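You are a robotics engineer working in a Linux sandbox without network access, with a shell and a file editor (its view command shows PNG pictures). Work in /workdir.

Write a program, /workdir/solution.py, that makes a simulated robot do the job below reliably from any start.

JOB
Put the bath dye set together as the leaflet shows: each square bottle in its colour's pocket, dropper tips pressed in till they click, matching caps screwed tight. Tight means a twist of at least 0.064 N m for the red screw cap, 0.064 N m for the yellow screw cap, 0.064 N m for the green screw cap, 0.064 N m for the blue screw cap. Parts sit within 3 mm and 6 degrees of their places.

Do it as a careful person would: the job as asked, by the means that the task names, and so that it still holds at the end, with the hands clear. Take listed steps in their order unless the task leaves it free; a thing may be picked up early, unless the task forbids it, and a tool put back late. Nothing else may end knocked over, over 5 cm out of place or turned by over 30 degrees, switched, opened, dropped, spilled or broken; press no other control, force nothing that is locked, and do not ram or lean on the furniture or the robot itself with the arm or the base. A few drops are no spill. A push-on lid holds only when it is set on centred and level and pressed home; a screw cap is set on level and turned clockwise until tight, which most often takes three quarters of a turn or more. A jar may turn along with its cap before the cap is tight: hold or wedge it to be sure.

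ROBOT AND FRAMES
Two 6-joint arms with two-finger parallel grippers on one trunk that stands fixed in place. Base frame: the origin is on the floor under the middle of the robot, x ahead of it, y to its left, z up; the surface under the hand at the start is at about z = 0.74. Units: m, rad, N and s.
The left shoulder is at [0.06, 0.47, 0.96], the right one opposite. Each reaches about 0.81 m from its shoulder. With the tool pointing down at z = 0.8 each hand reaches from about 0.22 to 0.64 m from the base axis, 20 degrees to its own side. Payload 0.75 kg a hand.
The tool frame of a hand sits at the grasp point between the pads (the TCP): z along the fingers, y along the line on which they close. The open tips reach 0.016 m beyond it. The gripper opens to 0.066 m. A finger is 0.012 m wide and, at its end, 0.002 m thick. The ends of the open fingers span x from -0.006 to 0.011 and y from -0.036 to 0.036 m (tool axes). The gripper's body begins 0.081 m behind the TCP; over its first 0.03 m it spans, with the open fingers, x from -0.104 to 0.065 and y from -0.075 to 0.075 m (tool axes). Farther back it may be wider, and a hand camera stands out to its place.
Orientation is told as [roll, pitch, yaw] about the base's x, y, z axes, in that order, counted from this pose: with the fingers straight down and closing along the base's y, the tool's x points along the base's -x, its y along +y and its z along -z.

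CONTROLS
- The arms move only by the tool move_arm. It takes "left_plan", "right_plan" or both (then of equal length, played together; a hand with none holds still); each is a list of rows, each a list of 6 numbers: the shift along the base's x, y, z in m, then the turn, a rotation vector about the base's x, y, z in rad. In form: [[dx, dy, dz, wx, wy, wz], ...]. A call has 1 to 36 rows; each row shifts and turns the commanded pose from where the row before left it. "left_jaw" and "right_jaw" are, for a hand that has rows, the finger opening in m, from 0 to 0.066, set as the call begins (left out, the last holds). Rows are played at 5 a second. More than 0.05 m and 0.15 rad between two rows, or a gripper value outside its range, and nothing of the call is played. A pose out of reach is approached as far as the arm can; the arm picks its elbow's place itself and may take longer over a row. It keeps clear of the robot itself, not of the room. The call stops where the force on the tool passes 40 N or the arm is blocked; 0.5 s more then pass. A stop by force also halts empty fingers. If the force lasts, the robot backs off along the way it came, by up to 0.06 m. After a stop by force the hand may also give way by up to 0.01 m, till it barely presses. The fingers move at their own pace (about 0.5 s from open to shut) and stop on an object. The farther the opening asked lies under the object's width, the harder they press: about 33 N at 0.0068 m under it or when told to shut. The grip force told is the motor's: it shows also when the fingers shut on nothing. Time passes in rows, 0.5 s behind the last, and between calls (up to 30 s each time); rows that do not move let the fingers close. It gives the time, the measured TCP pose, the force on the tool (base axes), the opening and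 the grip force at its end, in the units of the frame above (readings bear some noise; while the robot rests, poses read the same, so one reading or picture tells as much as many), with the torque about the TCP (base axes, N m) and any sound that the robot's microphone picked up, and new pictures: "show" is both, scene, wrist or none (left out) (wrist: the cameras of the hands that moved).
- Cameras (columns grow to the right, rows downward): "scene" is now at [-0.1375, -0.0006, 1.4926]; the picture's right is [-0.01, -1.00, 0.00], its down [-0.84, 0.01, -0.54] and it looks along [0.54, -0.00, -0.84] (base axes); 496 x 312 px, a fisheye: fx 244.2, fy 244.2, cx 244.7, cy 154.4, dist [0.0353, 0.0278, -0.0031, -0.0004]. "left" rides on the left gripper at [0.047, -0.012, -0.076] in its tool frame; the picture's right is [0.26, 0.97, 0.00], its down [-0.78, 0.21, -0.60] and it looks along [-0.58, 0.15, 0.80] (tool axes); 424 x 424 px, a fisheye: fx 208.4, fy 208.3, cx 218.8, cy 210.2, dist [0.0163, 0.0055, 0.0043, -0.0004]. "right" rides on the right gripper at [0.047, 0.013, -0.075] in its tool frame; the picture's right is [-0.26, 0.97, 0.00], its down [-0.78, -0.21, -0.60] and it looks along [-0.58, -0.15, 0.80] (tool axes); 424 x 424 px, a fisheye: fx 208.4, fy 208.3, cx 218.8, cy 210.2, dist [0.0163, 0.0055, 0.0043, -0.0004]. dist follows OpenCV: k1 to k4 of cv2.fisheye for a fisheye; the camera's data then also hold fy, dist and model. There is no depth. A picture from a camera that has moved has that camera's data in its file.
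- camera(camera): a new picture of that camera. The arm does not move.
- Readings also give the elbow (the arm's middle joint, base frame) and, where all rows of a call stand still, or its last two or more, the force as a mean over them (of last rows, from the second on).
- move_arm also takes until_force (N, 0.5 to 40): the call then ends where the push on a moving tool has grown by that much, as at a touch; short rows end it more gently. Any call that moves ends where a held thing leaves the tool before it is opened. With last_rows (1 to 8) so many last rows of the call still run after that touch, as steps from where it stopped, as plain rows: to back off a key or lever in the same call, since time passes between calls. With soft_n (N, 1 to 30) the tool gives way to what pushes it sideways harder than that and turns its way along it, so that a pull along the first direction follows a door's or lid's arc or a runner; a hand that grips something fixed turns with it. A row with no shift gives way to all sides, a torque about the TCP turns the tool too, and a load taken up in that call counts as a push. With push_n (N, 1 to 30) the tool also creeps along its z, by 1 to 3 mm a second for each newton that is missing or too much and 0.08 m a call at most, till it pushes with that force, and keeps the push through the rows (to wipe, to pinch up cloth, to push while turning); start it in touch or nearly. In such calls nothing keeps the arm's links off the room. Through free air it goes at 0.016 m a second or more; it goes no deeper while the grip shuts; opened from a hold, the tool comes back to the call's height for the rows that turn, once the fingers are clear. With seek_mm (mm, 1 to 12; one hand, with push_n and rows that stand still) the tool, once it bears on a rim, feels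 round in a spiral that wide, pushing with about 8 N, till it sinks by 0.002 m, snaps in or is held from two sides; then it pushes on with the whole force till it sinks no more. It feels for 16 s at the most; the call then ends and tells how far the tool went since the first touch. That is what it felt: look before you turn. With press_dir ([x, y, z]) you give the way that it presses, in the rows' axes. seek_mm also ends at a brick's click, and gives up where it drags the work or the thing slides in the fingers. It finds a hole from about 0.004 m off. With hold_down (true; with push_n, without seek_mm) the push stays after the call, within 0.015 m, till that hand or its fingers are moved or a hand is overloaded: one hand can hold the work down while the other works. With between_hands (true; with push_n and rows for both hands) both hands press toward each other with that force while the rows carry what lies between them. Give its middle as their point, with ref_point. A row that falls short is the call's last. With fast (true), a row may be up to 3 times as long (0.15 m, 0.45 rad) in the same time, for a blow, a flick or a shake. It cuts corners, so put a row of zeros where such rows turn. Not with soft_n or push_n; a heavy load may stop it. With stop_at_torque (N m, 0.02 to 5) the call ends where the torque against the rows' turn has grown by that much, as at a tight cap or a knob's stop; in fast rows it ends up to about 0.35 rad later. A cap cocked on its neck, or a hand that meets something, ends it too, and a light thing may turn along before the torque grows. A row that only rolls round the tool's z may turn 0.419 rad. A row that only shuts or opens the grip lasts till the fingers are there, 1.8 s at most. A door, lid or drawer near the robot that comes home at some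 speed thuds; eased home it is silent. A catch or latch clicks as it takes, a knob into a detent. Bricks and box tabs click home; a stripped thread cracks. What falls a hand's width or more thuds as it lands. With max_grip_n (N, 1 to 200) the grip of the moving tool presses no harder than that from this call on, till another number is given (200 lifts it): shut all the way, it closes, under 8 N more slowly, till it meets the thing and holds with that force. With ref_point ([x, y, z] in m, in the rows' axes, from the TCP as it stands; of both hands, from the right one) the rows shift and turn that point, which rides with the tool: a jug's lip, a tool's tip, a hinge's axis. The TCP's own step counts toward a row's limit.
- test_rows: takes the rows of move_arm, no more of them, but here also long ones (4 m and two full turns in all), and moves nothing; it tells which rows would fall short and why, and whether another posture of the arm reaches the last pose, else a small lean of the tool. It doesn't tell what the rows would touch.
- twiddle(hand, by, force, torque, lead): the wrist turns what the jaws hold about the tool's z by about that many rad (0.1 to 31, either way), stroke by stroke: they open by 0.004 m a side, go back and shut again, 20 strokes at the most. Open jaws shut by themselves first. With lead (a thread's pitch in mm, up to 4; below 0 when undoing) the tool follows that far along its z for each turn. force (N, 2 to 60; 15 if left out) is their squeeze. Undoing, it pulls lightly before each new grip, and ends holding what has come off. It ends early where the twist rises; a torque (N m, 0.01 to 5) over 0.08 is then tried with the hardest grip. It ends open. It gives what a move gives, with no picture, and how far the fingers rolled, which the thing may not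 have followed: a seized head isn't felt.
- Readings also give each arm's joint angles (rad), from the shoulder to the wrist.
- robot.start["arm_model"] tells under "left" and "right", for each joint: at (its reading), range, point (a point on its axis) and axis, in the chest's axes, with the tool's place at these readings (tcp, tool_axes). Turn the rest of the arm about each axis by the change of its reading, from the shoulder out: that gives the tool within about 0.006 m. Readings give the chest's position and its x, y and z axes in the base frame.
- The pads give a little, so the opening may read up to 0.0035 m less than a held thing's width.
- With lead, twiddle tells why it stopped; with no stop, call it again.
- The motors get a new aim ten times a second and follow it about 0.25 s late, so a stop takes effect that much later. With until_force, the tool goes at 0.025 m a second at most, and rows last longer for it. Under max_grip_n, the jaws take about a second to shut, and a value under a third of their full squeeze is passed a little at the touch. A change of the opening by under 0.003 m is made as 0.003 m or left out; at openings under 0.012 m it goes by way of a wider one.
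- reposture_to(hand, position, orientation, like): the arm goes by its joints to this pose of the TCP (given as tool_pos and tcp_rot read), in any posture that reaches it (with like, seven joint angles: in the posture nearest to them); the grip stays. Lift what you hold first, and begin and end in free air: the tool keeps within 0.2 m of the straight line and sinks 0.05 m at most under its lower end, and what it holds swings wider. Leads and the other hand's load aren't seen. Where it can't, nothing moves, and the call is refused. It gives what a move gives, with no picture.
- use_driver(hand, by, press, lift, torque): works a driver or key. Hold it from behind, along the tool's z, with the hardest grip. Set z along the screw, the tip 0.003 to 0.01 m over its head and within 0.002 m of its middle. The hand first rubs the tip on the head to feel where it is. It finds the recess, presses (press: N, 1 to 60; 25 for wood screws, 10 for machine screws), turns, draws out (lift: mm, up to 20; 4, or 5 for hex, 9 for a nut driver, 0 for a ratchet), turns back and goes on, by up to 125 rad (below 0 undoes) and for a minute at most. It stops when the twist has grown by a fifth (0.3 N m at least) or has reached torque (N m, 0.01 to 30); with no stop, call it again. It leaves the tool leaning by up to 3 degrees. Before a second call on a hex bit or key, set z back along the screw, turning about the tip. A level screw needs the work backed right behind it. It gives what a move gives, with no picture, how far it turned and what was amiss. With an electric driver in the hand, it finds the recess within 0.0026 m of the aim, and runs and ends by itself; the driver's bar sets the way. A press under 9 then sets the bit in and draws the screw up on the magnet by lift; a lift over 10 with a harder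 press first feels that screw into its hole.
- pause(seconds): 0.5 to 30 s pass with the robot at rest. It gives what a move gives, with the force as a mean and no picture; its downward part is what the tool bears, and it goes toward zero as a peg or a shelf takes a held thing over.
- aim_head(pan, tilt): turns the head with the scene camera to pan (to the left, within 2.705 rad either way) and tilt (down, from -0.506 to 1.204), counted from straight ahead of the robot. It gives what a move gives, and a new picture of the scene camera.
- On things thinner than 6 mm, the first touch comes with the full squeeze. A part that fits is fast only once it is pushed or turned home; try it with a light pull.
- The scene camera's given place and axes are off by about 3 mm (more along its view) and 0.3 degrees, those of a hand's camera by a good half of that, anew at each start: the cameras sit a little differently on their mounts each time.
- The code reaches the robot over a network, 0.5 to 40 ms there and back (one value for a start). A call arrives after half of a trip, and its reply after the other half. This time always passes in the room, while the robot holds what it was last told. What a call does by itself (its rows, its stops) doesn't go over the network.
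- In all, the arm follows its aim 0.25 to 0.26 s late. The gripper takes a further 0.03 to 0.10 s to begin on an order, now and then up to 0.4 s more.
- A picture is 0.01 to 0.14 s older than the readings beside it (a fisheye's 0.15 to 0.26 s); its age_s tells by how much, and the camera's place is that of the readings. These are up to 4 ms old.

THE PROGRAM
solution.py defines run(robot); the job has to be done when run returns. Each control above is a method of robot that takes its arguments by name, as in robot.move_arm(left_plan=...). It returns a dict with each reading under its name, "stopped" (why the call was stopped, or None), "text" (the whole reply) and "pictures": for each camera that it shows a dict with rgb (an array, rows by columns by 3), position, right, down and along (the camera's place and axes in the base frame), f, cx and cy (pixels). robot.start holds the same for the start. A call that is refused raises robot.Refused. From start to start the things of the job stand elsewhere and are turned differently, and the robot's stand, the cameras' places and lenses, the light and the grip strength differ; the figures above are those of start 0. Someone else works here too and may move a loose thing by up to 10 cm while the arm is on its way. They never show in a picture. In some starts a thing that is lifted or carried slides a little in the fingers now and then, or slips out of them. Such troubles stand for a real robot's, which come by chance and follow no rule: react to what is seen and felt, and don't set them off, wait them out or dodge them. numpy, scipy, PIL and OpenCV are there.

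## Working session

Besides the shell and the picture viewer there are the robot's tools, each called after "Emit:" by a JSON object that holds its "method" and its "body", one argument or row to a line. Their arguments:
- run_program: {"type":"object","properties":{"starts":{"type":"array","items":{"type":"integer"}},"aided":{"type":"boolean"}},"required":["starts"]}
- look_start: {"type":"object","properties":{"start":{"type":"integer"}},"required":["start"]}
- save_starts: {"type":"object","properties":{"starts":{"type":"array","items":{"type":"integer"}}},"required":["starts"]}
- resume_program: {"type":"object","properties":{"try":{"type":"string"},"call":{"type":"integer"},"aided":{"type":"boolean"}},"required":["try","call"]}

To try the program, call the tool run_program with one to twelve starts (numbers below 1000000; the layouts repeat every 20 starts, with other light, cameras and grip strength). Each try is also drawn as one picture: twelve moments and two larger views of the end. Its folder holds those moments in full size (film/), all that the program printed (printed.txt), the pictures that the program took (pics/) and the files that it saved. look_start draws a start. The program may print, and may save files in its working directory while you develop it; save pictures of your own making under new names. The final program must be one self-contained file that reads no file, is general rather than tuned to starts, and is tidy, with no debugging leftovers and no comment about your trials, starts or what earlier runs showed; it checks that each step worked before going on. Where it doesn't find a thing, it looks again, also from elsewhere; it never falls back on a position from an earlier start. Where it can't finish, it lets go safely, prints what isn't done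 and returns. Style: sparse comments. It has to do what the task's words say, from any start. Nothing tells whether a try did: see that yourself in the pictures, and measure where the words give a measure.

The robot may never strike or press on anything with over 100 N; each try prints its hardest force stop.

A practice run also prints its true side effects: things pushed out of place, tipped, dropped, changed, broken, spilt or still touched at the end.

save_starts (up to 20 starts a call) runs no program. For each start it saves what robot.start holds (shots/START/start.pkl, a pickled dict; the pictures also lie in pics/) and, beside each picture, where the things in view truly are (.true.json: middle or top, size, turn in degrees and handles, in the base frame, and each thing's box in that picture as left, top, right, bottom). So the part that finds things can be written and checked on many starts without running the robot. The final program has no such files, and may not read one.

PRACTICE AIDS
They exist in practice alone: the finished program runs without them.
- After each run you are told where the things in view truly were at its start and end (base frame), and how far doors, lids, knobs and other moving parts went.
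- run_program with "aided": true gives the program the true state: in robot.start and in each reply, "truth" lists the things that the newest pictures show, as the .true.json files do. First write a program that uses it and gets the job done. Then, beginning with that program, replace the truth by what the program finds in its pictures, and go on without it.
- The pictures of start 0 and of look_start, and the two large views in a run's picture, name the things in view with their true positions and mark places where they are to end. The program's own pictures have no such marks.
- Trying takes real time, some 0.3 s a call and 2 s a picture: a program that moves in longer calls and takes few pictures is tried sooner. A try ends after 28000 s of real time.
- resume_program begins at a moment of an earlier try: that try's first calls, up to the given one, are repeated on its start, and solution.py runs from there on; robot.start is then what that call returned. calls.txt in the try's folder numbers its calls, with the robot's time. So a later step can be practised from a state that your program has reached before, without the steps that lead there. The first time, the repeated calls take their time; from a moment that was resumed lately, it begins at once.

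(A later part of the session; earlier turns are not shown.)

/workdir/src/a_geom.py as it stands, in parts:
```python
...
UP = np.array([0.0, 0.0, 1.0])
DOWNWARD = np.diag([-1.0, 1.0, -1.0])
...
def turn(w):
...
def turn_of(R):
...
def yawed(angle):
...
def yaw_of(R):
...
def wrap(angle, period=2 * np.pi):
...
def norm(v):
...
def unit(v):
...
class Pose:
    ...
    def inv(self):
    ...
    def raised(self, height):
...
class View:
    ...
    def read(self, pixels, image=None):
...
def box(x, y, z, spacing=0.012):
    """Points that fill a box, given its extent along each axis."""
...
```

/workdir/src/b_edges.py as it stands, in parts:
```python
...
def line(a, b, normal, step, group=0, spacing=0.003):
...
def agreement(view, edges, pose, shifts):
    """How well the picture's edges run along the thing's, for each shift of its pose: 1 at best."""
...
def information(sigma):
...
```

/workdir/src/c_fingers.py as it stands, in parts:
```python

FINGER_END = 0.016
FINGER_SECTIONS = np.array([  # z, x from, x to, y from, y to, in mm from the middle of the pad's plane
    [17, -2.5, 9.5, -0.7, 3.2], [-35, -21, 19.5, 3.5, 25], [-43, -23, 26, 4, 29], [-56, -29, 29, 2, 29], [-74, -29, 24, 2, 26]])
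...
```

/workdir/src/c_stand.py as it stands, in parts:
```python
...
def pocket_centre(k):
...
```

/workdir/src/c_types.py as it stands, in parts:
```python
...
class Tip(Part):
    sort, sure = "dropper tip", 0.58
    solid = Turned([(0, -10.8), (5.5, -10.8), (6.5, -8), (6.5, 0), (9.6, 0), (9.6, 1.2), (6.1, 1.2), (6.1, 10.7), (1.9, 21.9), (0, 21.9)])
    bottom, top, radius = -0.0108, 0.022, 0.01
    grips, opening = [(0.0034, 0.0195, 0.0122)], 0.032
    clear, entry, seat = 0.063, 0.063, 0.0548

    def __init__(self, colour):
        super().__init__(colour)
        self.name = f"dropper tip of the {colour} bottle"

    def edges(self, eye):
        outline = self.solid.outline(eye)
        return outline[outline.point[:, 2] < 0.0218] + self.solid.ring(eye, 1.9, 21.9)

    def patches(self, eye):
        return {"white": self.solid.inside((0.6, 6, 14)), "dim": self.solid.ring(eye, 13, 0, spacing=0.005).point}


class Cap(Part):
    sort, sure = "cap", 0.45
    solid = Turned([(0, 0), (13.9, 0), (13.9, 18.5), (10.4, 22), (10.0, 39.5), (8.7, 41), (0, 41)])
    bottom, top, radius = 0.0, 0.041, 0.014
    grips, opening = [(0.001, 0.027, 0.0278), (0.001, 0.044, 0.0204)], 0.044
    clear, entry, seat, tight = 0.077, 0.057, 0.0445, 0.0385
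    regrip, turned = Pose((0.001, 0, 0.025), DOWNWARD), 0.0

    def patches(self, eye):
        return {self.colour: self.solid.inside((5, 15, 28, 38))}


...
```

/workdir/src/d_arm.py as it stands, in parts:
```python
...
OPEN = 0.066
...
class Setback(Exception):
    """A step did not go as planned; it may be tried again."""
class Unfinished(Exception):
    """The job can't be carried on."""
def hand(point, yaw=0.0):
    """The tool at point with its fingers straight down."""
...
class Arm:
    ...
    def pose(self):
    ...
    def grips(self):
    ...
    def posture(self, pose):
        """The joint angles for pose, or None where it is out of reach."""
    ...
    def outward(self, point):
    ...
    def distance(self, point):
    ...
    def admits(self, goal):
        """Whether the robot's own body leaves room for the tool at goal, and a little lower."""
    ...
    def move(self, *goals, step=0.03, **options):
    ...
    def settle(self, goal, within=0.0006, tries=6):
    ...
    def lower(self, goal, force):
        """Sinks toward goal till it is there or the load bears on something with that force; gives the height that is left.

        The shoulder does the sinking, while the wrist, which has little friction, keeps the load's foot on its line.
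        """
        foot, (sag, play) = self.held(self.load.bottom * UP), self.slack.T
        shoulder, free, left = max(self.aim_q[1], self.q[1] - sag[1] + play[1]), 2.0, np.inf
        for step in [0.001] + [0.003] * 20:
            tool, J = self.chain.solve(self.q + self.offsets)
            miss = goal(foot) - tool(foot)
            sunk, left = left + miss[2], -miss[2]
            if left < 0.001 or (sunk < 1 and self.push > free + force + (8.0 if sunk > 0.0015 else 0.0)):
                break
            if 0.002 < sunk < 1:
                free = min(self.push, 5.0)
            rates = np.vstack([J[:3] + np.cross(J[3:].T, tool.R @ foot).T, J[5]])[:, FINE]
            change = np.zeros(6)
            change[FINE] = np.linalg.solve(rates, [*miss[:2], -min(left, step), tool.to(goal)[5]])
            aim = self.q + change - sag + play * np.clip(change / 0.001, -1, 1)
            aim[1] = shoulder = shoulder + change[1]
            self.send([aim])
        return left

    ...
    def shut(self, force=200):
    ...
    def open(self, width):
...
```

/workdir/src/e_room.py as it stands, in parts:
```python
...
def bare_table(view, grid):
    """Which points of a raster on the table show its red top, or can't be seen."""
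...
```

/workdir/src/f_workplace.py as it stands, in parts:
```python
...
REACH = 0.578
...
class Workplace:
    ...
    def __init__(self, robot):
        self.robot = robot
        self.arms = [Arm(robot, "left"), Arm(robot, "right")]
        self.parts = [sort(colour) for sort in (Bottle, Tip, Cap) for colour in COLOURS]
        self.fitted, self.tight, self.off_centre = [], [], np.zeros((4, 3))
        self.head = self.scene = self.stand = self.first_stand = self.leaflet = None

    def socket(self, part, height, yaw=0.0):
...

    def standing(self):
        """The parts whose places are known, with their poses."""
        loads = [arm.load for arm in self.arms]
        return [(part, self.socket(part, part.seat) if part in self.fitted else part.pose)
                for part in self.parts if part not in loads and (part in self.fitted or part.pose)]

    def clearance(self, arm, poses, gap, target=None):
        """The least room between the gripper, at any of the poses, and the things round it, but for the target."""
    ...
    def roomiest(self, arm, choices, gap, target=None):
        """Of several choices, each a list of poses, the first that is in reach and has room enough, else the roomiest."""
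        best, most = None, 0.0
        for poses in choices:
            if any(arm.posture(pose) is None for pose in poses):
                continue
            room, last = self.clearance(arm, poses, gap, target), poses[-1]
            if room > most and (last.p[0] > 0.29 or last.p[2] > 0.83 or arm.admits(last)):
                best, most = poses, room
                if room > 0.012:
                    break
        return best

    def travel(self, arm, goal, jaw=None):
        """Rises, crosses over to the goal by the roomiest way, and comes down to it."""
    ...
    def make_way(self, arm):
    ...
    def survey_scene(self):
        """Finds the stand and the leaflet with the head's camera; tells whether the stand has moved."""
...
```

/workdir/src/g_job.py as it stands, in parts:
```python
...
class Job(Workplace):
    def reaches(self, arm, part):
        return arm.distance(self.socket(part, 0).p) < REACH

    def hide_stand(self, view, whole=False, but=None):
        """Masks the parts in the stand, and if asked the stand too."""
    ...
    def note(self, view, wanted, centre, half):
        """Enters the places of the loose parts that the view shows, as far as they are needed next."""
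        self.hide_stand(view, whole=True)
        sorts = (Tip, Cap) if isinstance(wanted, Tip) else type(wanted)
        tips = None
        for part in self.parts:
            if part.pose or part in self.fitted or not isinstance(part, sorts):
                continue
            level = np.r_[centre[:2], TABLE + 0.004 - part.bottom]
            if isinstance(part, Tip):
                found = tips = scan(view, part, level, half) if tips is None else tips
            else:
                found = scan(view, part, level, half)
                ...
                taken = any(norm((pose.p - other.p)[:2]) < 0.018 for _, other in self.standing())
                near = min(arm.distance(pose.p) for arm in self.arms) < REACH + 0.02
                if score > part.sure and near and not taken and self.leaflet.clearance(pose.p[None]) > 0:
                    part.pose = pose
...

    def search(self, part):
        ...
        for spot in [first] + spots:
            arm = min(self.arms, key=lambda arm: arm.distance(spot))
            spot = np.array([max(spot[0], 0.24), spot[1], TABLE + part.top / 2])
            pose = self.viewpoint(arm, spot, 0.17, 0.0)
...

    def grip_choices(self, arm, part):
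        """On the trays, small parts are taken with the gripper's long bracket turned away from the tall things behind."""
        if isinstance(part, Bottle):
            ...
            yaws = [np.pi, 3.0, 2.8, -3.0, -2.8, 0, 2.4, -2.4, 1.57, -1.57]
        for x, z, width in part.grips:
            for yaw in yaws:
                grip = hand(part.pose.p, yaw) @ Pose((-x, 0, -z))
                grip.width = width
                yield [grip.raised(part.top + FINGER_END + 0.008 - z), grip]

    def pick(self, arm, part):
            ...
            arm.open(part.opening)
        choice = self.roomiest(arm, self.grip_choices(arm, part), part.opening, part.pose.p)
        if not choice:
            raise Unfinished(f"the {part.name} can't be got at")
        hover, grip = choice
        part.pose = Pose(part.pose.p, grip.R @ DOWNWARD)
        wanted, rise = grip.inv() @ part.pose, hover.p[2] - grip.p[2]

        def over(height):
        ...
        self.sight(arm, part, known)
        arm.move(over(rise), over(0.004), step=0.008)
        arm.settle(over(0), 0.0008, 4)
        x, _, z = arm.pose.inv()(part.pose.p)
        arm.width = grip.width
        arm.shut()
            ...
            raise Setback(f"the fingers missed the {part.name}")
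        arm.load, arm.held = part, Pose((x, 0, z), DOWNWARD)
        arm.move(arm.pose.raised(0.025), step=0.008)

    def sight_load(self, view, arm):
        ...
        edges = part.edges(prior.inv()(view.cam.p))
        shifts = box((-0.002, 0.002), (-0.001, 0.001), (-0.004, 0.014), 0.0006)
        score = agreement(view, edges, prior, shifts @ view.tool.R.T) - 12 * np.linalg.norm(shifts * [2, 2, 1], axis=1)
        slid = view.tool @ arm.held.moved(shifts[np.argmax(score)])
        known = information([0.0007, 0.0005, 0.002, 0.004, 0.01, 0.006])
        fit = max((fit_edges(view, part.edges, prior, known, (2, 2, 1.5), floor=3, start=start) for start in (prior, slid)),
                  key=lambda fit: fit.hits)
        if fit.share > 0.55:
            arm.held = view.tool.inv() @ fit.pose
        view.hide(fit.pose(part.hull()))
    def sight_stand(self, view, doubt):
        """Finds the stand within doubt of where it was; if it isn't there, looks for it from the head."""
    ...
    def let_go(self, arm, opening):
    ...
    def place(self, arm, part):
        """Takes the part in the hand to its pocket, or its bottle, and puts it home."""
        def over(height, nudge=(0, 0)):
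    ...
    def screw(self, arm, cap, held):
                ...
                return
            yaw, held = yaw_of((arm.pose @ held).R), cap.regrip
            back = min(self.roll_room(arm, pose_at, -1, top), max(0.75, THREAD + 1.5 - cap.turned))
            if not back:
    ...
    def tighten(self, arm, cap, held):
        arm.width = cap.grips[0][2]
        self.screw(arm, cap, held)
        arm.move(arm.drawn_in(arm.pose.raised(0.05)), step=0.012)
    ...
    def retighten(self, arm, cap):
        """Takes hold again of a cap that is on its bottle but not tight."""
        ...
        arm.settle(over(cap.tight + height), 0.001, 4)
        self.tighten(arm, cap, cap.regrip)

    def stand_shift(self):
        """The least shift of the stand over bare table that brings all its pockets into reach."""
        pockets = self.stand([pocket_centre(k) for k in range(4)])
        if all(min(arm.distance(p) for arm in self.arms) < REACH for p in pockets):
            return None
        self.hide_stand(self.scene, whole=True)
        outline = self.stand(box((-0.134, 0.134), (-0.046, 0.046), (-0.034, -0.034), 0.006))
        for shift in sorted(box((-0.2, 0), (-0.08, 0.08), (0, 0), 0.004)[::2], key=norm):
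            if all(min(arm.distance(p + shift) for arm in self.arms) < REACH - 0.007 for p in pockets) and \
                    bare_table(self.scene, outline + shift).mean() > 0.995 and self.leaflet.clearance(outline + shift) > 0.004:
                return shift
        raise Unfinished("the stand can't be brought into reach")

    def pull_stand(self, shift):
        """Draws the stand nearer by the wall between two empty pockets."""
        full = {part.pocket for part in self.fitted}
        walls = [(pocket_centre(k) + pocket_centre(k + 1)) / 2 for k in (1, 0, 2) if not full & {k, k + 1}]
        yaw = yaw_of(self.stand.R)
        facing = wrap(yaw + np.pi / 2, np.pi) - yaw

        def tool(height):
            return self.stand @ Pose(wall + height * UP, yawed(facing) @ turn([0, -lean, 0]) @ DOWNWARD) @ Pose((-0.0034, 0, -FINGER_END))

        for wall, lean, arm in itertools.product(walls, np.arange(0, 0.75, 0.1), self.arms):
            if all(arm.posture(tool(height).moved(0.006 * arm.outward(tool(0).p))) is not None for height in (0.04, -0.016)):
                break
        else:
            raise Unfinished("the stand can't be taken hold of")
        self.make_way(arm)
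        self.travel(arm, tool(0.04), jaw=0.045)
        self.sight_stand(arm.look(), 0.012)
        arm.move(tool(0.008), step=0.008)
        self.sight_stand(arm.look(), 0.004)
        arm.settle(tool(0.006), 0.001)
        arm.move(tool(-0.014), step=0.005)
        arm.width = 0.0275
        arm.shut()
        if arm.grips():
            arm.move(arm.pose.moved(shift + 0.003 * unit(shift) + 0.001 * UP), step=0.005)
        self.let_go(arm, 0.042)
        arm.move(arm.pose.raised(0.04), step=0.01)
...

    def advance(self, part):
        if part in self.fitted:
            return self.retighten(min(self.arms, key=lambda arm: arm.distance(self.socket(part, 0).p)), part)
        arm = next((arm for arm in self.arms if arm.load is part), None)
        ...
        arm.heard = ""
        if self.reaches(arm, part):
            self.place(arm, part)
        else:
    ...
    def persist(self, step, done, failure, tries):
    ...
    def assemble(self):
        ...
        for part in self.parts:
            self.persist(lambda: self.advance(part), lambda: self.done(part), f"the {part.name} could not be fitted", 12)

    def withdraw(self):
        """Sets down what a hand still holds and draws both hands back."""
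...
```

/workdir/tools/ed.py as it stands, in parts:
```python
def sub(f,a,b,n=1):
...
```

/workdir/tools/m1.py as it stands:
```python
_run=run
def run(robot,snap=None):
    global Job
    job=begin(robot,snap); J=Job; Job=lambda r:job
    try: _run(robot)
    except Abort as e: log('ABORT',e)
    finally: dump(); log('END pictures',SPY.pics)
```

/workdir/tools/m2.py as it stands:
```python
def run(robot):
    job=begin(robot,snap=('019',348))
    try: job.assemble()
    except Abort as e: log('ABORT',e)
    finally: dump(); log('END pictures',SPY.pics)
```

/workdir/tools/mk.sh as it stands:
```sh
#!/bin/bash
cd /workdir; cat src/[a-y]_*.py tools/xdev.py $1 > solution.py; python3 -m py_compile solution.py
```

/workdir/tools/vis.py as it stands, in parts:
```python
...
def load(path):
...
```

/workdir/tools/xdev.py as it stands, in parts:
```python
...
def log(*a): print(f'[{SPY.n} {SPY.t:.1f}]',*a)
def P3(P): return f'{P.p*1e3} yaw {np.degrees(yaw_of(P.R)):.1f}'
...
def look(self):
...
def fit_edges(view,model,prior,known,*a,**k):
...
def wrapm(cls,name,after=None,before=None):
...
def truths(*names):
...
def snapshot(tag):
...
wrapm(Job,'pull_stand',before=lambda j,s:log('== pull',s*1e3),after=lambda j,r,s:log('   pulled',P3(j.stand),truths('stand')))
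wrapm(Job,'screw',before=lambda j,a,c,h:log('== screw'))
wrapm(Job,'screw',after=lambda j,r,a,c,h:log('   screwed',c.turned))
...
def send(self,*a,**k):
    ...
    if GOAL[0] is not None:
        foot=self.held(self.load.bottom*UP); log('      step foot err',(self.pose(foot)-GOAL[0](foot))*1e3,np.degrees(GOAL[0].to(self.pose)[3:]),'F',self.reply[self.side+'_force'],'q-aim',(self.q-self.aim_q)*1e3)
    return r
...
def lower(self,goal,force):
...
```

```bash
cd /workdir && python3 - <<'EOT'
exec(open('tools/ed.py').read())
# load measurement
sub('g_job.py','''        shifts = box((-0.002, 0.002), (-0.001, 0.001), (-0.004, 0.014), 0.0006)
        score = agreement(view, edges, prior, shifts @ view.tool.R.T) - 12 * np.linalg.norm(shifts * [2, 2, 1], axis=1)
        slid = view.tool @ arm.held.moved(shifts[np.argmax(score)])
        known = information([0.0007, 0.0005, 0.002, 0.004, 0.01, 0.006])
        fit = max((fit_edges(view, part.edges, prior, known, (2, 2, 1.5), floor=3, start=start) for start in (prior, slid)),
                  key=lambda fit: fit.hits)
        if fit.share > 0.55:
''','''        shifts = box((-0.003, 0.003), (-0.001, 0.001), (-0.005, 0.016), 0.0005)
        score = agreement(view, edges, prior, shifts @ view.tool.R.T) - 8 * np.linalg.norm(shifts * [2, 2, 1], axis=1)
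        slid = view.tool @ arm.held.moved(shifts[np.argmax(score)])
        known = information([0.0008, 0.0005, 0.003, 0.004, 0.01, 0.006])
        kept, moved = [fit_edges(view, part.edges, prior, known, (3, 2, 2), 3, start, blur=0.7) for start in (prior, slid)]
        fit = moved if moved.share > kept.share + 0.05 else kept
        if fit.share > 0.5:
''')
# leaning grips
sub('g_job.py','''    def grip_choices(self, arm, part):
        """On the trays''','''    def grip_choices(self, part, leans):
        """On the trays''')
sub('g_job.py','''        for x, z, width in part.grips:
            for yaw in yaws:
                grip = hand(part.pose.p, yaw) @ Pose((-x, 0, -z))
                grip.width = width
                yield [grip.raised(part.top + FINGER_END + 0.008 - z), grip]
''','''        for lean, (x, z, width), yaw in itertools.product(leans, part.grips, yaws):
            pad = hand(part.pose.p, yaw) @ Pose((0, 0, PAD - z), turn([0, lean, 0]))
            grip = pad @ Pose((-x, 0, -PAD))
            grip.width = width
            yield [grip.raised(part.top + FINGER_END + 0.008 - z), grip]
''')
sub('c_fingers.py','FINGER_END = 0.016\n','FINGER_END, PAD = 0.016, 0.01\n')
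sub('g_job.py','''        choice = self.roomiest(arm, self.grip_choices(arm, part), part.opening, part.pose.p)
        if not choice:
            raise Unfinished(f"the {part.name} can't be got at")
        hover, grip = choice
        part.pose = Pose(part.pose.p, grip.R @ DOWNWARD)
''','''        for leans in ((0,), (0.3, -0.3), (0.5, -0.5)):
            choice = self.roomiest(arm, self.grip_choices(part, leans), part.opening, part.pose.p)
            if choice:
                break
        else:
            raise Unfinished(f"the {part.name} can't be got at")
        hover, grip = choice
        part.pose = Pose(part.pose.p, yawed(yaw_of(grip.R @ DOWNWARD)))
''')
sub('g_job.py','''        arm.move(over(rise), over(0.004), step=0.008)
        arm.settle(over(0), 0.0008, 4)
        x, _, z = arm.pose.inv()(part.pose.p)
''','''        arm.move(over(rise), over(0.008), step=0.008)
        if arm.lower(over(0), 5.0) > 0.004:
            raise Setback(f"the fingers met something over the {part.name}")
        x, _, z = arm.pose.inv()(part.pose.p)
''')
sub('g_job.py','''Pose((x, 0, z), DOWNWARD)
        arm.move(arm.pose.raised(0.025)''','''Pose((x, 0, z), wanted.R)
        arm.move(arm.pose.raised(0.025)''')
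sub('d_arm.py','''        """Sinks toward goal till it is there or the load bears on something with that force; gives the height that is left.

        The shoulder does the sinking, while the wrist, which has little friction, keeps the load's foot on its line.
        """
        foot, (sag, play) = self.held(self.load.bottom * UP), self.slack.T
''','''        """Sinks toward goal till it is there or bears on something with that force; gives the height that is left.

        The shoulder does the sinking, while the wrist, which has little friction, keeps the lowest point on its line.
        """
        foot, (sag, play) = self.held(self.load.bottom * UP) if self.load else PAD * UP, self.slack.T
''')
sub('tools/xdev.py',"foot=self.held(self.load.bottom*UP)","foot=self.held(self.load.bottom*UP) if self.load else PAD*UP",0)
sub('c_types.py','(0.0034, 0.0195, 0.0122)','(0.0034, 0.019, 0.0122)')
sub('f_workplace.py','''            if room > most and (last.p[0] > 0.29 or last.p[2] > 0.83 or arm.admits(last)):''','''            near_body = (last.p[0] < 0.29 and last.p[2] < 0.83) or arm.distance(last.p) < 0.22
            if room > most and (not near_body or arm.admits(last)):''')
sub('g_job.py','''        if self.reaches(arm, part):
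            self.place(arm, part)''','''        if self.reaches(arm, part) and norm(turn_of(arm.held.R @ DOWNWARD)) < 0.1:
            self.place(arm, part)''')
sub('g_job.py','''        return arm.distance(self.socket(part, 0).p) < REACH
''','''        place = self.socket(part, 0).p
        return arm.distance(place) < REACH or arm is self.nearest(place)
''')
sub('f_workplace.py','''    def standing(self):''','''    def nearest(self, point):
        return min(self.arms, key=lambda arm: arm.distance(point))

    def beyond_reach(self, point):
        return self.nearest(point).distance(point) - REACH

    def standing(self):''')
sub('g_job.py','''                near = min(arm.distance(pose.p) for arm in self.arms) < REACH + 0.02
                if score > part.sure and near and not taken''','''                if score > part.sure and self.beyond_reach(pose.p) < 0.06 and not taken''')
sub('g_job.py','''            arm = min(self.arms, key=lambda arm: arm.distance(spot))
''','''            arm = self.nearest(spot)
''')
sub('g_job.py','''self.retighten(min(self.arms, key=lambda arm: arm.distance(self.socket(part, 0).p)), part)''','''self.retighten(self.nearest(self.socket(part, 0).p), part)''')
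# cap width
sub('g_job.py','''            yaw, held = yaw_of((arm.pose @ held).R), cap.regrip
''','''            yaw, held, arm.width = yaw_of((arm.pose @ held).R), cap.regrip, cap.width
''')
sub('g_job.py','''        arm.width = cap.grips[0][2]
        self.screw''','''        self.screw''')
sub('g_job.py','''        self.tighten(arm, cap, cap.regrip)
''','''        arm.width = cap.width
        self.tighten(arm, cap, cap.regrip)
''')
sub('c_types.py','''    regrip, turned = Pose((0.001, 0, 0.025), DOWNWARD), 0.0''','''    regrip, width, turned = Pose((0.001, 0, 0.025), DOWNWARD), 0.0278, 0.0''')
# stand
s=open('src/g_job.py').read()
i=s.index('    def stand_shift(self):'); j=s.index('    def advance(self')
s=s[:i]+'''    def stand_shift(self):
        """The least shift of the stand over bare table that brings all its pockets well into reach."""
        pockets = self.stand([pocket_centre(k) for k in range(4)])
        if max(map(self.beyond_reach, pockets)) < (0.006 if self.fitted else -0.005):
            return None
        self.hide_stand(self.scene, whole=True)
        outline = self.stand(box((-0.134, 0.134), (-0.046, 0.046), (-0.034, -0.034), 0.006))
        for margin, shift in itertools.product((0.02, 0.01), sorted(box((-0.2, 0), (-0.024, 0.024), (0, 0), 0.004)[::2], key=norm)):
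            if max(map(self.beyond_reach, pockets + shift)) < -margin and self.leaflet.clearance(outline + shift) > 0.004 and \\
                    bare_table(self.scene, outline + shift).mean() > 0.995:
                return shift
        raise Unfinished("the stand can't be brought into reach")

    def at_stand(self, point, lean):
        """The tool square to the stand and leaning back toward the robot, with its fingertips at point."""
        facing = wrap(yaw_of(self.stand.R) + np.pi / 2, np.pi)
        return Pose(self.stand(point), yawed(facing) @ turn([0, -lean, 0]) @ DOWNWARD) @ Pose((-0.0034, 0, -FINGER_END))

    def approach_stand(self, points, leans, shift, opening):
        """Puts the open fingers down at one of the points of the stand, such that they can then move by shift."""
        for point, lean, arm in itertools.product(points, leans, self.arms):
            low = self.at_stand(point, lean)
            if all(arm.posture(pose.moved(0.006 * arm.outward(pose.p))) is not None for pose in (low, low.raised(0.055), low.moved(shift))):
                break
        else:
            raise Unfinished("the stand is out of reach")
        self.make_way(arm)
        self.travel(arm, low.raised(0.055), jaw=opening)
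        self.sight_stand(arm.look(), 0.012)
        arm.move(self.at_stand(point, lean).raised(0.023), step=0.008)
        self.sight_stand(arm.look(), 0.004)
        arm.settle(self.at_stand(point, lean).raised(0.02), 0.001)
        arm.move(self.at_stand(point, lean), step=0.005)
        return arm

    def pull_stand(self, shift):
        """Draws the stand nearer by the wall between two empty pockets."""
        full = {part.pocket for part in self.fitted}
        walls = [(pocket_centre(k) + pocket_centre(k + 1)) / 2 - 0.014 * UP for k in (1, 0, 2) if not full & {k, k + 1}]
        self.stand_home = self.stand_home or self.stand
        arm = self.approach_stand(walls, np.arange(0, 0.75, 0.1), shift, 0.045)
        arm.width = 0.0275
        arm.shut()
        if arm.grips():
            arm.move(arm.pose.moved(shift + 0.006 * unit(shift) + 0.001 * UP), step=0.005)
        self.let_go(arm, 0.042)
        arm.move(arm.pose.raised(0.04), step=0.01)
        self.survey_scene()

    def stand_is_home(self):
        return not self.stand_home or norm(self.stand.p - self.stand_home.p) < 0.04

    def return_stand(self):
        """Pushes the stand back to where it stood, with both fingertips on its front."""
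        back = self.stand.R[:, 1] * np.sign(self.stand.R[0, 1])
        shift = back * (back @ (self.stand_home.p - self.stand.p) + 0.01)
        front = self.stand.R.T @ (-0.058 * back - 0.017 * UP)
        arm = self.approach_stand([front], (0.45, 0.6, 0.75), shift, OPEN)
        arm.move(arm.pose.moved(shift), step=0.005)
        clear = arm.pose.moved(-0.02 * back)
        arm.move(clear, clear.raised(0.06), step=0.01)
        self.survey_scene()

'''+s[j:]
open('src/g_job.py','w').write(s)
sub('g_job.py','''be fitted", 12)
''','''be fitted", 12)
        self.persist(self.return_stand, self.stand_is_home, "the stand could not be put back where it stood", 3)
''')
sub('f_workplace.py','self.first_stand = self.leaflet = None','self.first_stand = self.stand_home = self.leaflet = None')
sub('tools/xdev.py',"wrapm(Job,'screw',before","wrapm(Job,'return_stand',before=lambda j:(snapshot('return'),log('== return',P3(j.stand_home))),after=lambda j,r:log('   returned',P3(j.stand),truths('stand')))\nwrapm(Job,'screw',before")
EOT
tools/mk.sh tools/m1.py; grep -n "genexpr\|listcomp" tools/*.py | head -3; sed -n '/def lower/,/return left/p' src/d_arm.py
```

```text
tools/k18.py:7:    if v.tag=='<genexpr>': prior=Pose(v.prior,v.tool.R@DOWNWARD); i=v.index
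tools/recon.py:27:        m=re.search(r'v(\d+) fit (sight|<genexpr>) (\d+)/(\d+) at \[(.*?)\] moved \[(.*?)\]',l)
    def lower(self, goal, force):
        """Sinks toward goal till it is there or bears on something with that force; gives the height that is left.

        The shoulder does the sinking, while the wrist, which has little friction, keeps the lowest point on its line.
        """
        foot, (sag, play) = self.held(self.load.bottom * UP) if self.load else PAD * UP, self.slack.T
        shoulder, free, left = max(self.aim_q[1], self.q[1] - sag[1] + play[1]), 2.0, np.inf
        for step in [0.001] + [0.003] * 20:
            tool, J = self.chain.solve(self.q + self.offsets)
            miss = goal(foot) - tool(foot)
            sunk, left = left + miss[2], -miss[2]
            if left < 0.001 or (sunk < 1 and self.push > free + force + (8.0 if sunk > 0.0015 else 0.0)):
                break
            if 0.002 < sunk < 1:
                free = min(self.push, 5.0)
            rates = np.vstack([J[:3] + np.cross(J[3:].T, tool.R @ foot).T, J[5]])[:, FINE]
            change = np.zeros(6)
            change[FINE] = np.linalg.solve(rates, [*miss[:2], -min(left, step), tool.to(goal)[5]])
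            aim = self.q + change - sag + play * np.clip(change / 0.001, -1, 1)
            aim[1] = shoulder = shoulder + change[1]
            self.send([aim])
        return left
```

```bash
cd /workdir && ls && wc -l src/*.py && cat tools/mk.sh tools/mkr.sh tools/m1.py && cat tools/xdev.py
```

```text
__pycache__
pics
runs
shots
solution.py
src
start0
tools
view
  157 src/a_geom.py
  132 src/b_edges.py
   37 src/c_fingers.py
   49 src/c_round.py
   70 src/c_stand.py
  110 src/c_types.py
  293 src/d_arm.py
   54 src/e_room.py
  146 src/f_workplace.py
  478 src/g_job.py
 1526 total
#!/bin/bash
cd /workdir; cat src/[a-y]_*.py tools/xdev.py $1 > solution.py; python3 -m py_compile solution.py
#!/bin/bash
# mkr.sh RUN CALL : build for a resume
cd /workdir; sed "s/snap=None/snap=('$1',$2)/" tools/m1.py > tools/m2.py
/workdir/tools/mk.sh tools/m2.py
_run=run
def run(robot,snap=None):
    global Job
    job=begin(robot,snap); J=Job; Job=lambda r:job
    try: _run(robot)
    except Abort as e: log('ABORT',e)
    finally: dump(); log('END pictures',SPY.pics)


# ---- development hooks
import pickle, time as _time
np.set_printoptions(suppress=True,linewidth=220,precision=2)
VIEWS=[]
def flush(upto):
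    for i in range(upto):
        if VIEWS[i] is None: continue
        tag,v=VIEWS[i]; VIEWS[i]=None
        d={k:x for k,x in v.__dict__.items() if k not in ('free','smooth','grain','likeness')}; d['rgb']=v.rgb.astype(np.uint8)
        for k in list(d):
            if isinstance(d[k],Pose): d[k]=('pose',d[k].p,d[k].R)
        with open('views.seq','ab') as f: pickle.dump((tag,d),f)
def keep(v,tag=''):
    flush(len(VIEWS)); VIEWS.append((tag,v)); return v
def dump(extra=None):
    import resource
    flush(len(VIEWS)); log('max rss MB',resource.getrusage(resource.RUSAGE_SELF).ru_maxrss//1024,'cpu',_time.process_time())
class Spy:
    def __init__(s,robot): s._r=robot; s.start=robot.start; s.Refused=robot.Refused; s.truth=robot.start.get('truth'); s.n=0; s.t=0; s.pics=0
    def __getattr__(s,name):
        f=getattr(s._r,name)
        def call(**k):
            r=f(**k); s.n+=1; s.t=r.get('time_s',s.t)
            if r.get('pictures'): s.pics+=1; s.truth=r.get('truth')
            ex=[ln for ln in r.get('text','').split('\n') if any(w in ln for w in ('heard','reach','stopped','short'))]
            if ex and name!='test_rows': print(f'[{s.n} {s.t:.1f}]',name,'TEXT',*ex)
            return r
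        return call
SPY=None
def log(*a): print(f'[{SPY.n} {SPY.t:.1f}]',*a)
def P3(P): return f'{P.p*1e3} yaw {np.degrees(yaw_of(P.R)):.1f}'
import inspect
def caller(k=2): return inspect.stack(0)[k].function
_look=Arm.look
def look(self):
    v=_look(self); v.truth=SPY.truth; v.side=self.side; v.call=SPY.n; v.load=self.load and self.load.name; v.held=self.held
    keep(v,caller()); return v
Arm.look=look
_fit=fit_edges
def fit_edges(view,model,prior,known,*a,**k):
    f=_fit(view,model,prior,known,*a,**k); d=prior.to(f.pose)
    log(f'   v{len(VIEWS)-1} fit {caller()} {f.hits}/{f.seen} at {f.pose.p*1e3} moved {d[:3]*1e3} {np.degrees(d[3:])}')
    view.__dict__.setdefault('fits',[]).append((getattr(getattr(model,'__self__',None),'name','stand' if caller()!='fit_mount' else 'mount'),f.pose.p,f.pose.R,prior.p,prior.R))
    return f
_match=match_stand
def match_stand(view,*a,**k):
    r=_match(view,*a,**k); log('   match',round(r[0],2),r[1] and P3(r[1]))
    if view.tool is None: view.truth=SPY.truth; keep(view,'scene')
    return r
_cal=Arm.calibrate
def cal(self,s,st):
    r=_cal(self,s,st); log(self.side,'offsets',np.degrees(r[0]),'stand',P3(r[1]),'misfit %.1f'%r[2]); return r
Arm.calibrate=cal
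def st(a,goal=None):
    s=f"{a.side} p {a.pose.p*1e3}"
    if goal is not None: m=goal.to(a.pose); s+=f" err {m[:3]*1e3} {np.degrees(m[3:])}"
    return s+f" F {a.reply[a.side+'_force']} Mz {a.twist} gap {a.gap*1e3:.1f} g {a.reply[a.side+'_grasp_force']}"
def wrapm(cls,name,after=None,before=None):
    f=getattr(cls,name)
    def g(self,*a,**k):
        if before: before(self,*a,**k)
        r=f(self,*a,**k)
        if after: after(self,r,*a,**k)
        return r
    g.__name__=name; setattr(cls,name,g)
def truths(*names):
    return '; '.join(f"{t['name']} {t['centre']} y{t['yaw']:.0f} t{t['tilt']}" for t in (SPY.truth or []) if any(n in t['name'] for n in names))
def tname(part): return {'bottle':part.colour+' stock','cap':part.colour+' screw'}.get(part.sort,'dropper')
JOB=None
def snapshot(tag):
    import copy
    S={'arms':[{k:v for k,v in a.__dict__.items() if k not in('robot','reply','load')} for a in JOB.arms],'loads':[a.load and JOB.parts.index(a.load) for a in JOB.arms],
       'job':{k:v for k,v in JOB.__dict__.items() if k not in('robot','arms')},'start':START0}
    import io
    class Pk(pickle.Pickler):
        def reducer_override(s,o):
            if isinstance(o,(Pose,View,Chain,Part,Leaflet)): return (dict,(),None,None,iter([('__cls',type(o).__name__)]+[(k,v) for k,v in o.__dict__.items() if k not in('smooth','grain','likeness','truth','fits')]))
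            return NotImplemented
    with open(f'snap_{SPY.n}.pkl','wb') as f: Pk(f).dump(S)
    log('SNAP',tag)
def unsnap(path,robot):
    memo={}
    def re(o):
        if id(o) in memo: return memo[id(o)]
        if isinstance(o,dict) and '__cls' in o:
            c=globals()[o['__cls']]; x=c.__new__(c); memo[id(o)]=x; x.__dict__.update({k:re(v) for k,v in o.items() if k!='__cls'}); return x
        if isinstance(o,dict): return {k:re(v) for k,v in o.items()}
        if isinstance(o,list): return [re(v) for v in o]
        return o
    S=pickle.load(open(path,'rb')); global START0; START0=S['start']; now=robot.start; robot.start={**now,**START0}
    S=re(S); job=Job(robot); job.__dict__.update(S['job'])
    for a,d,l in zip(job.arms,S['arms'],S['loads']):
        a.__dict__.update(d); a.load=None if l is None else job.parts[l]; a.take(now)
    return job
START0=None
wrapm(Arm,'settle',after=lambda a,r,g,*x,**k:log('   settled',st(a,g)))
wrapm(Arm,'lower',after=lambda a,r,g,*x,**k:log('   lowered left %.1f'%(r*1e3),st(a,g)))
wrapm(Arm,'shut',after=lambda a,r,*x,**k:log('   shut',st(a)))
wrapm(Arm,'open',after=lambda a,r,*x,**k:log('   open',st(a)))
wrapm(Arm,'bear',after=lambda a,r,poses,push=0,**k:log('      bear',push,st(a,poses[-1]),'q5 %.2f lag %.1f strain %.3f'%(a.q[5],a.sign*1e3*(a.q[5]-a.aim_q[5]),a.strain)))
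wrapm(Arm,'admits',after=lambda a,r,g:r or log('   not admitted',P3(g)))
wrapm(Job,'advance',before=lambda j,p:snapshot(p.name))
for n_ in('pick','place','put_down'): wrapm(Job,n_,before=lambda j,a,p,n_=n_:log('==',n_,a.side,p.name,p.pose and P3(p.pose)))
wrapm(Job,'pull_stand',before=lambda j,s:log('== pull',s*1e3),after=lambda j,r,s:log('   pulled',P3(j.stand),truths('stand')))
wrapm(Job,'return_stand',before=lambda j:(snapshot('return'),log('== return',P3(j.stand_home))),after=lambda j,r:log('   returned',P3(j.stand),truths('stand')))
wrapm(Job,'screw',before=lambda j,a,c,h:log('== screw'))
wrapm(Job,'screw',after=lambda j,r,a,c,h:log('   screwed',c.turned))
wrapm(Job,'sight_cap',after=lambda j,r,a,c,d:log('   cap height %.1f'%(r*1e3)))
wrapm(Job,'tighten',after=lambda j,r,a,c,h:log('   tightened',truths(tname(c))))
wrapm(Job,'sight',after=lambda j,r,a,p,*x:log('      in tool',a.pose.inv()(p.pose.p)*1e3,truths(tname(p)) if not x else ''))
wrapm(Job,'sight_load',after=lambda j,r,v,a:log('      held',a.held.p*1e3,np.degrees(turn_of(a.held.R@DOWNWARD)),'|',truths(tname(a.load)) if a.load.sort!='dropper tip' else [(t['centre'],t['tilt']) for t in SPY.truth or [] if 'dropper' in t['name'] and norm(np.array(t['centre'])-a.pose.p)<0.04]))
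wrapm(Job,'note',after=lambda j,r,*x:log('   noted',[(p.name[:22],np.round(p.pose.p[:2]*1e3).tolist()) for p in j.parts if p.pose and p not in j.fitted]))
_rate=rate
def rate(view,part,pose,shifts):
    r=_rate(view,part,pose,shifts)
    if caller()=='sight_cap': log('      cap rate %.2f'%r[0].max(),shifts[np.argmax(r[0])]*1e3)
    return r
_scan=scan
def scan(view,part,centre,half):
    r=_scan(view,part,centre,half); log('      scan',part.sort,part.colour,half,[(round(s,2),np.round(p.p[:2]*1e3).tolist()) for s,p in r[:6]]); return r
class Abort(BaseException): pass
GUARD={'setbacks':7,'time':1900,'n':0,'t0':None}
def guard(j):
    GUARD['n']+=1
    if GUARD['n']>GUARD['setbacks']: raise Abort('too many setbacks')
wrapm(Job,'recover',before=guard)
_send=Arm.send
GOAL=[None]
def send(self,*a,**k):
    GUARD['t0']=GUARD['t0'] or SPY.t
    if SPY.t-GUARD['t0']>GUARD['time']: raise Abort('too long')
    r=_send(self,*a,**k)
    if GOAL[0] is not None:
        foot=self.held(self.load.bottom*UP) if self.load else PAD*UP; log('      step foot err',(self.pose(foot)-GOAL[0](foot))*1e3,np.degrees(GOAL[0].to(self.pose)[3:]),'F',self.reply[self.side+'_force'],'q-aim',(self.q-self.aim_q)*1e3)
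    return r
Arm.send=send
_lower=Arm.lower
def lower(self,goal,force):
    GOAL[0]=goal; foot=self.held(self.load.bottom*UP) if self.load else PAD*UP; log('      start foot err',(self.pose(foot)-goal(foot))*1e3,'sag',self.slack[:,0]*1e3,'play',self.slack[:,1]*1e3)
    try: return _lower(self,goal,force)
    finally: GOAL[0]=None
Arm.lower=lower
wrapm(Job,'sight_socket',after=lambda j,r,a,d:log('      off centre',j.off_centre[a.load.pocket,:2]*1e3))
def begin(robot,snap=None):
    global SPY,JOB,START0
    SPY=robot=Spy(robot)
    if snap:
        import glob
        JOB=unsnap(glob.glob(f'/workdir/runs/{snap[0]}*/snap_{snap[1]}.pkl')[0],robot); SPY.n=snap[1]
        for a in JOB.arms: a.matched=True
    else:
        START0={k:robot.start[k] for k in ('arm_model','chest position','chest axes','pictures')}
        JOB=Job(robot)
    return JOB
```

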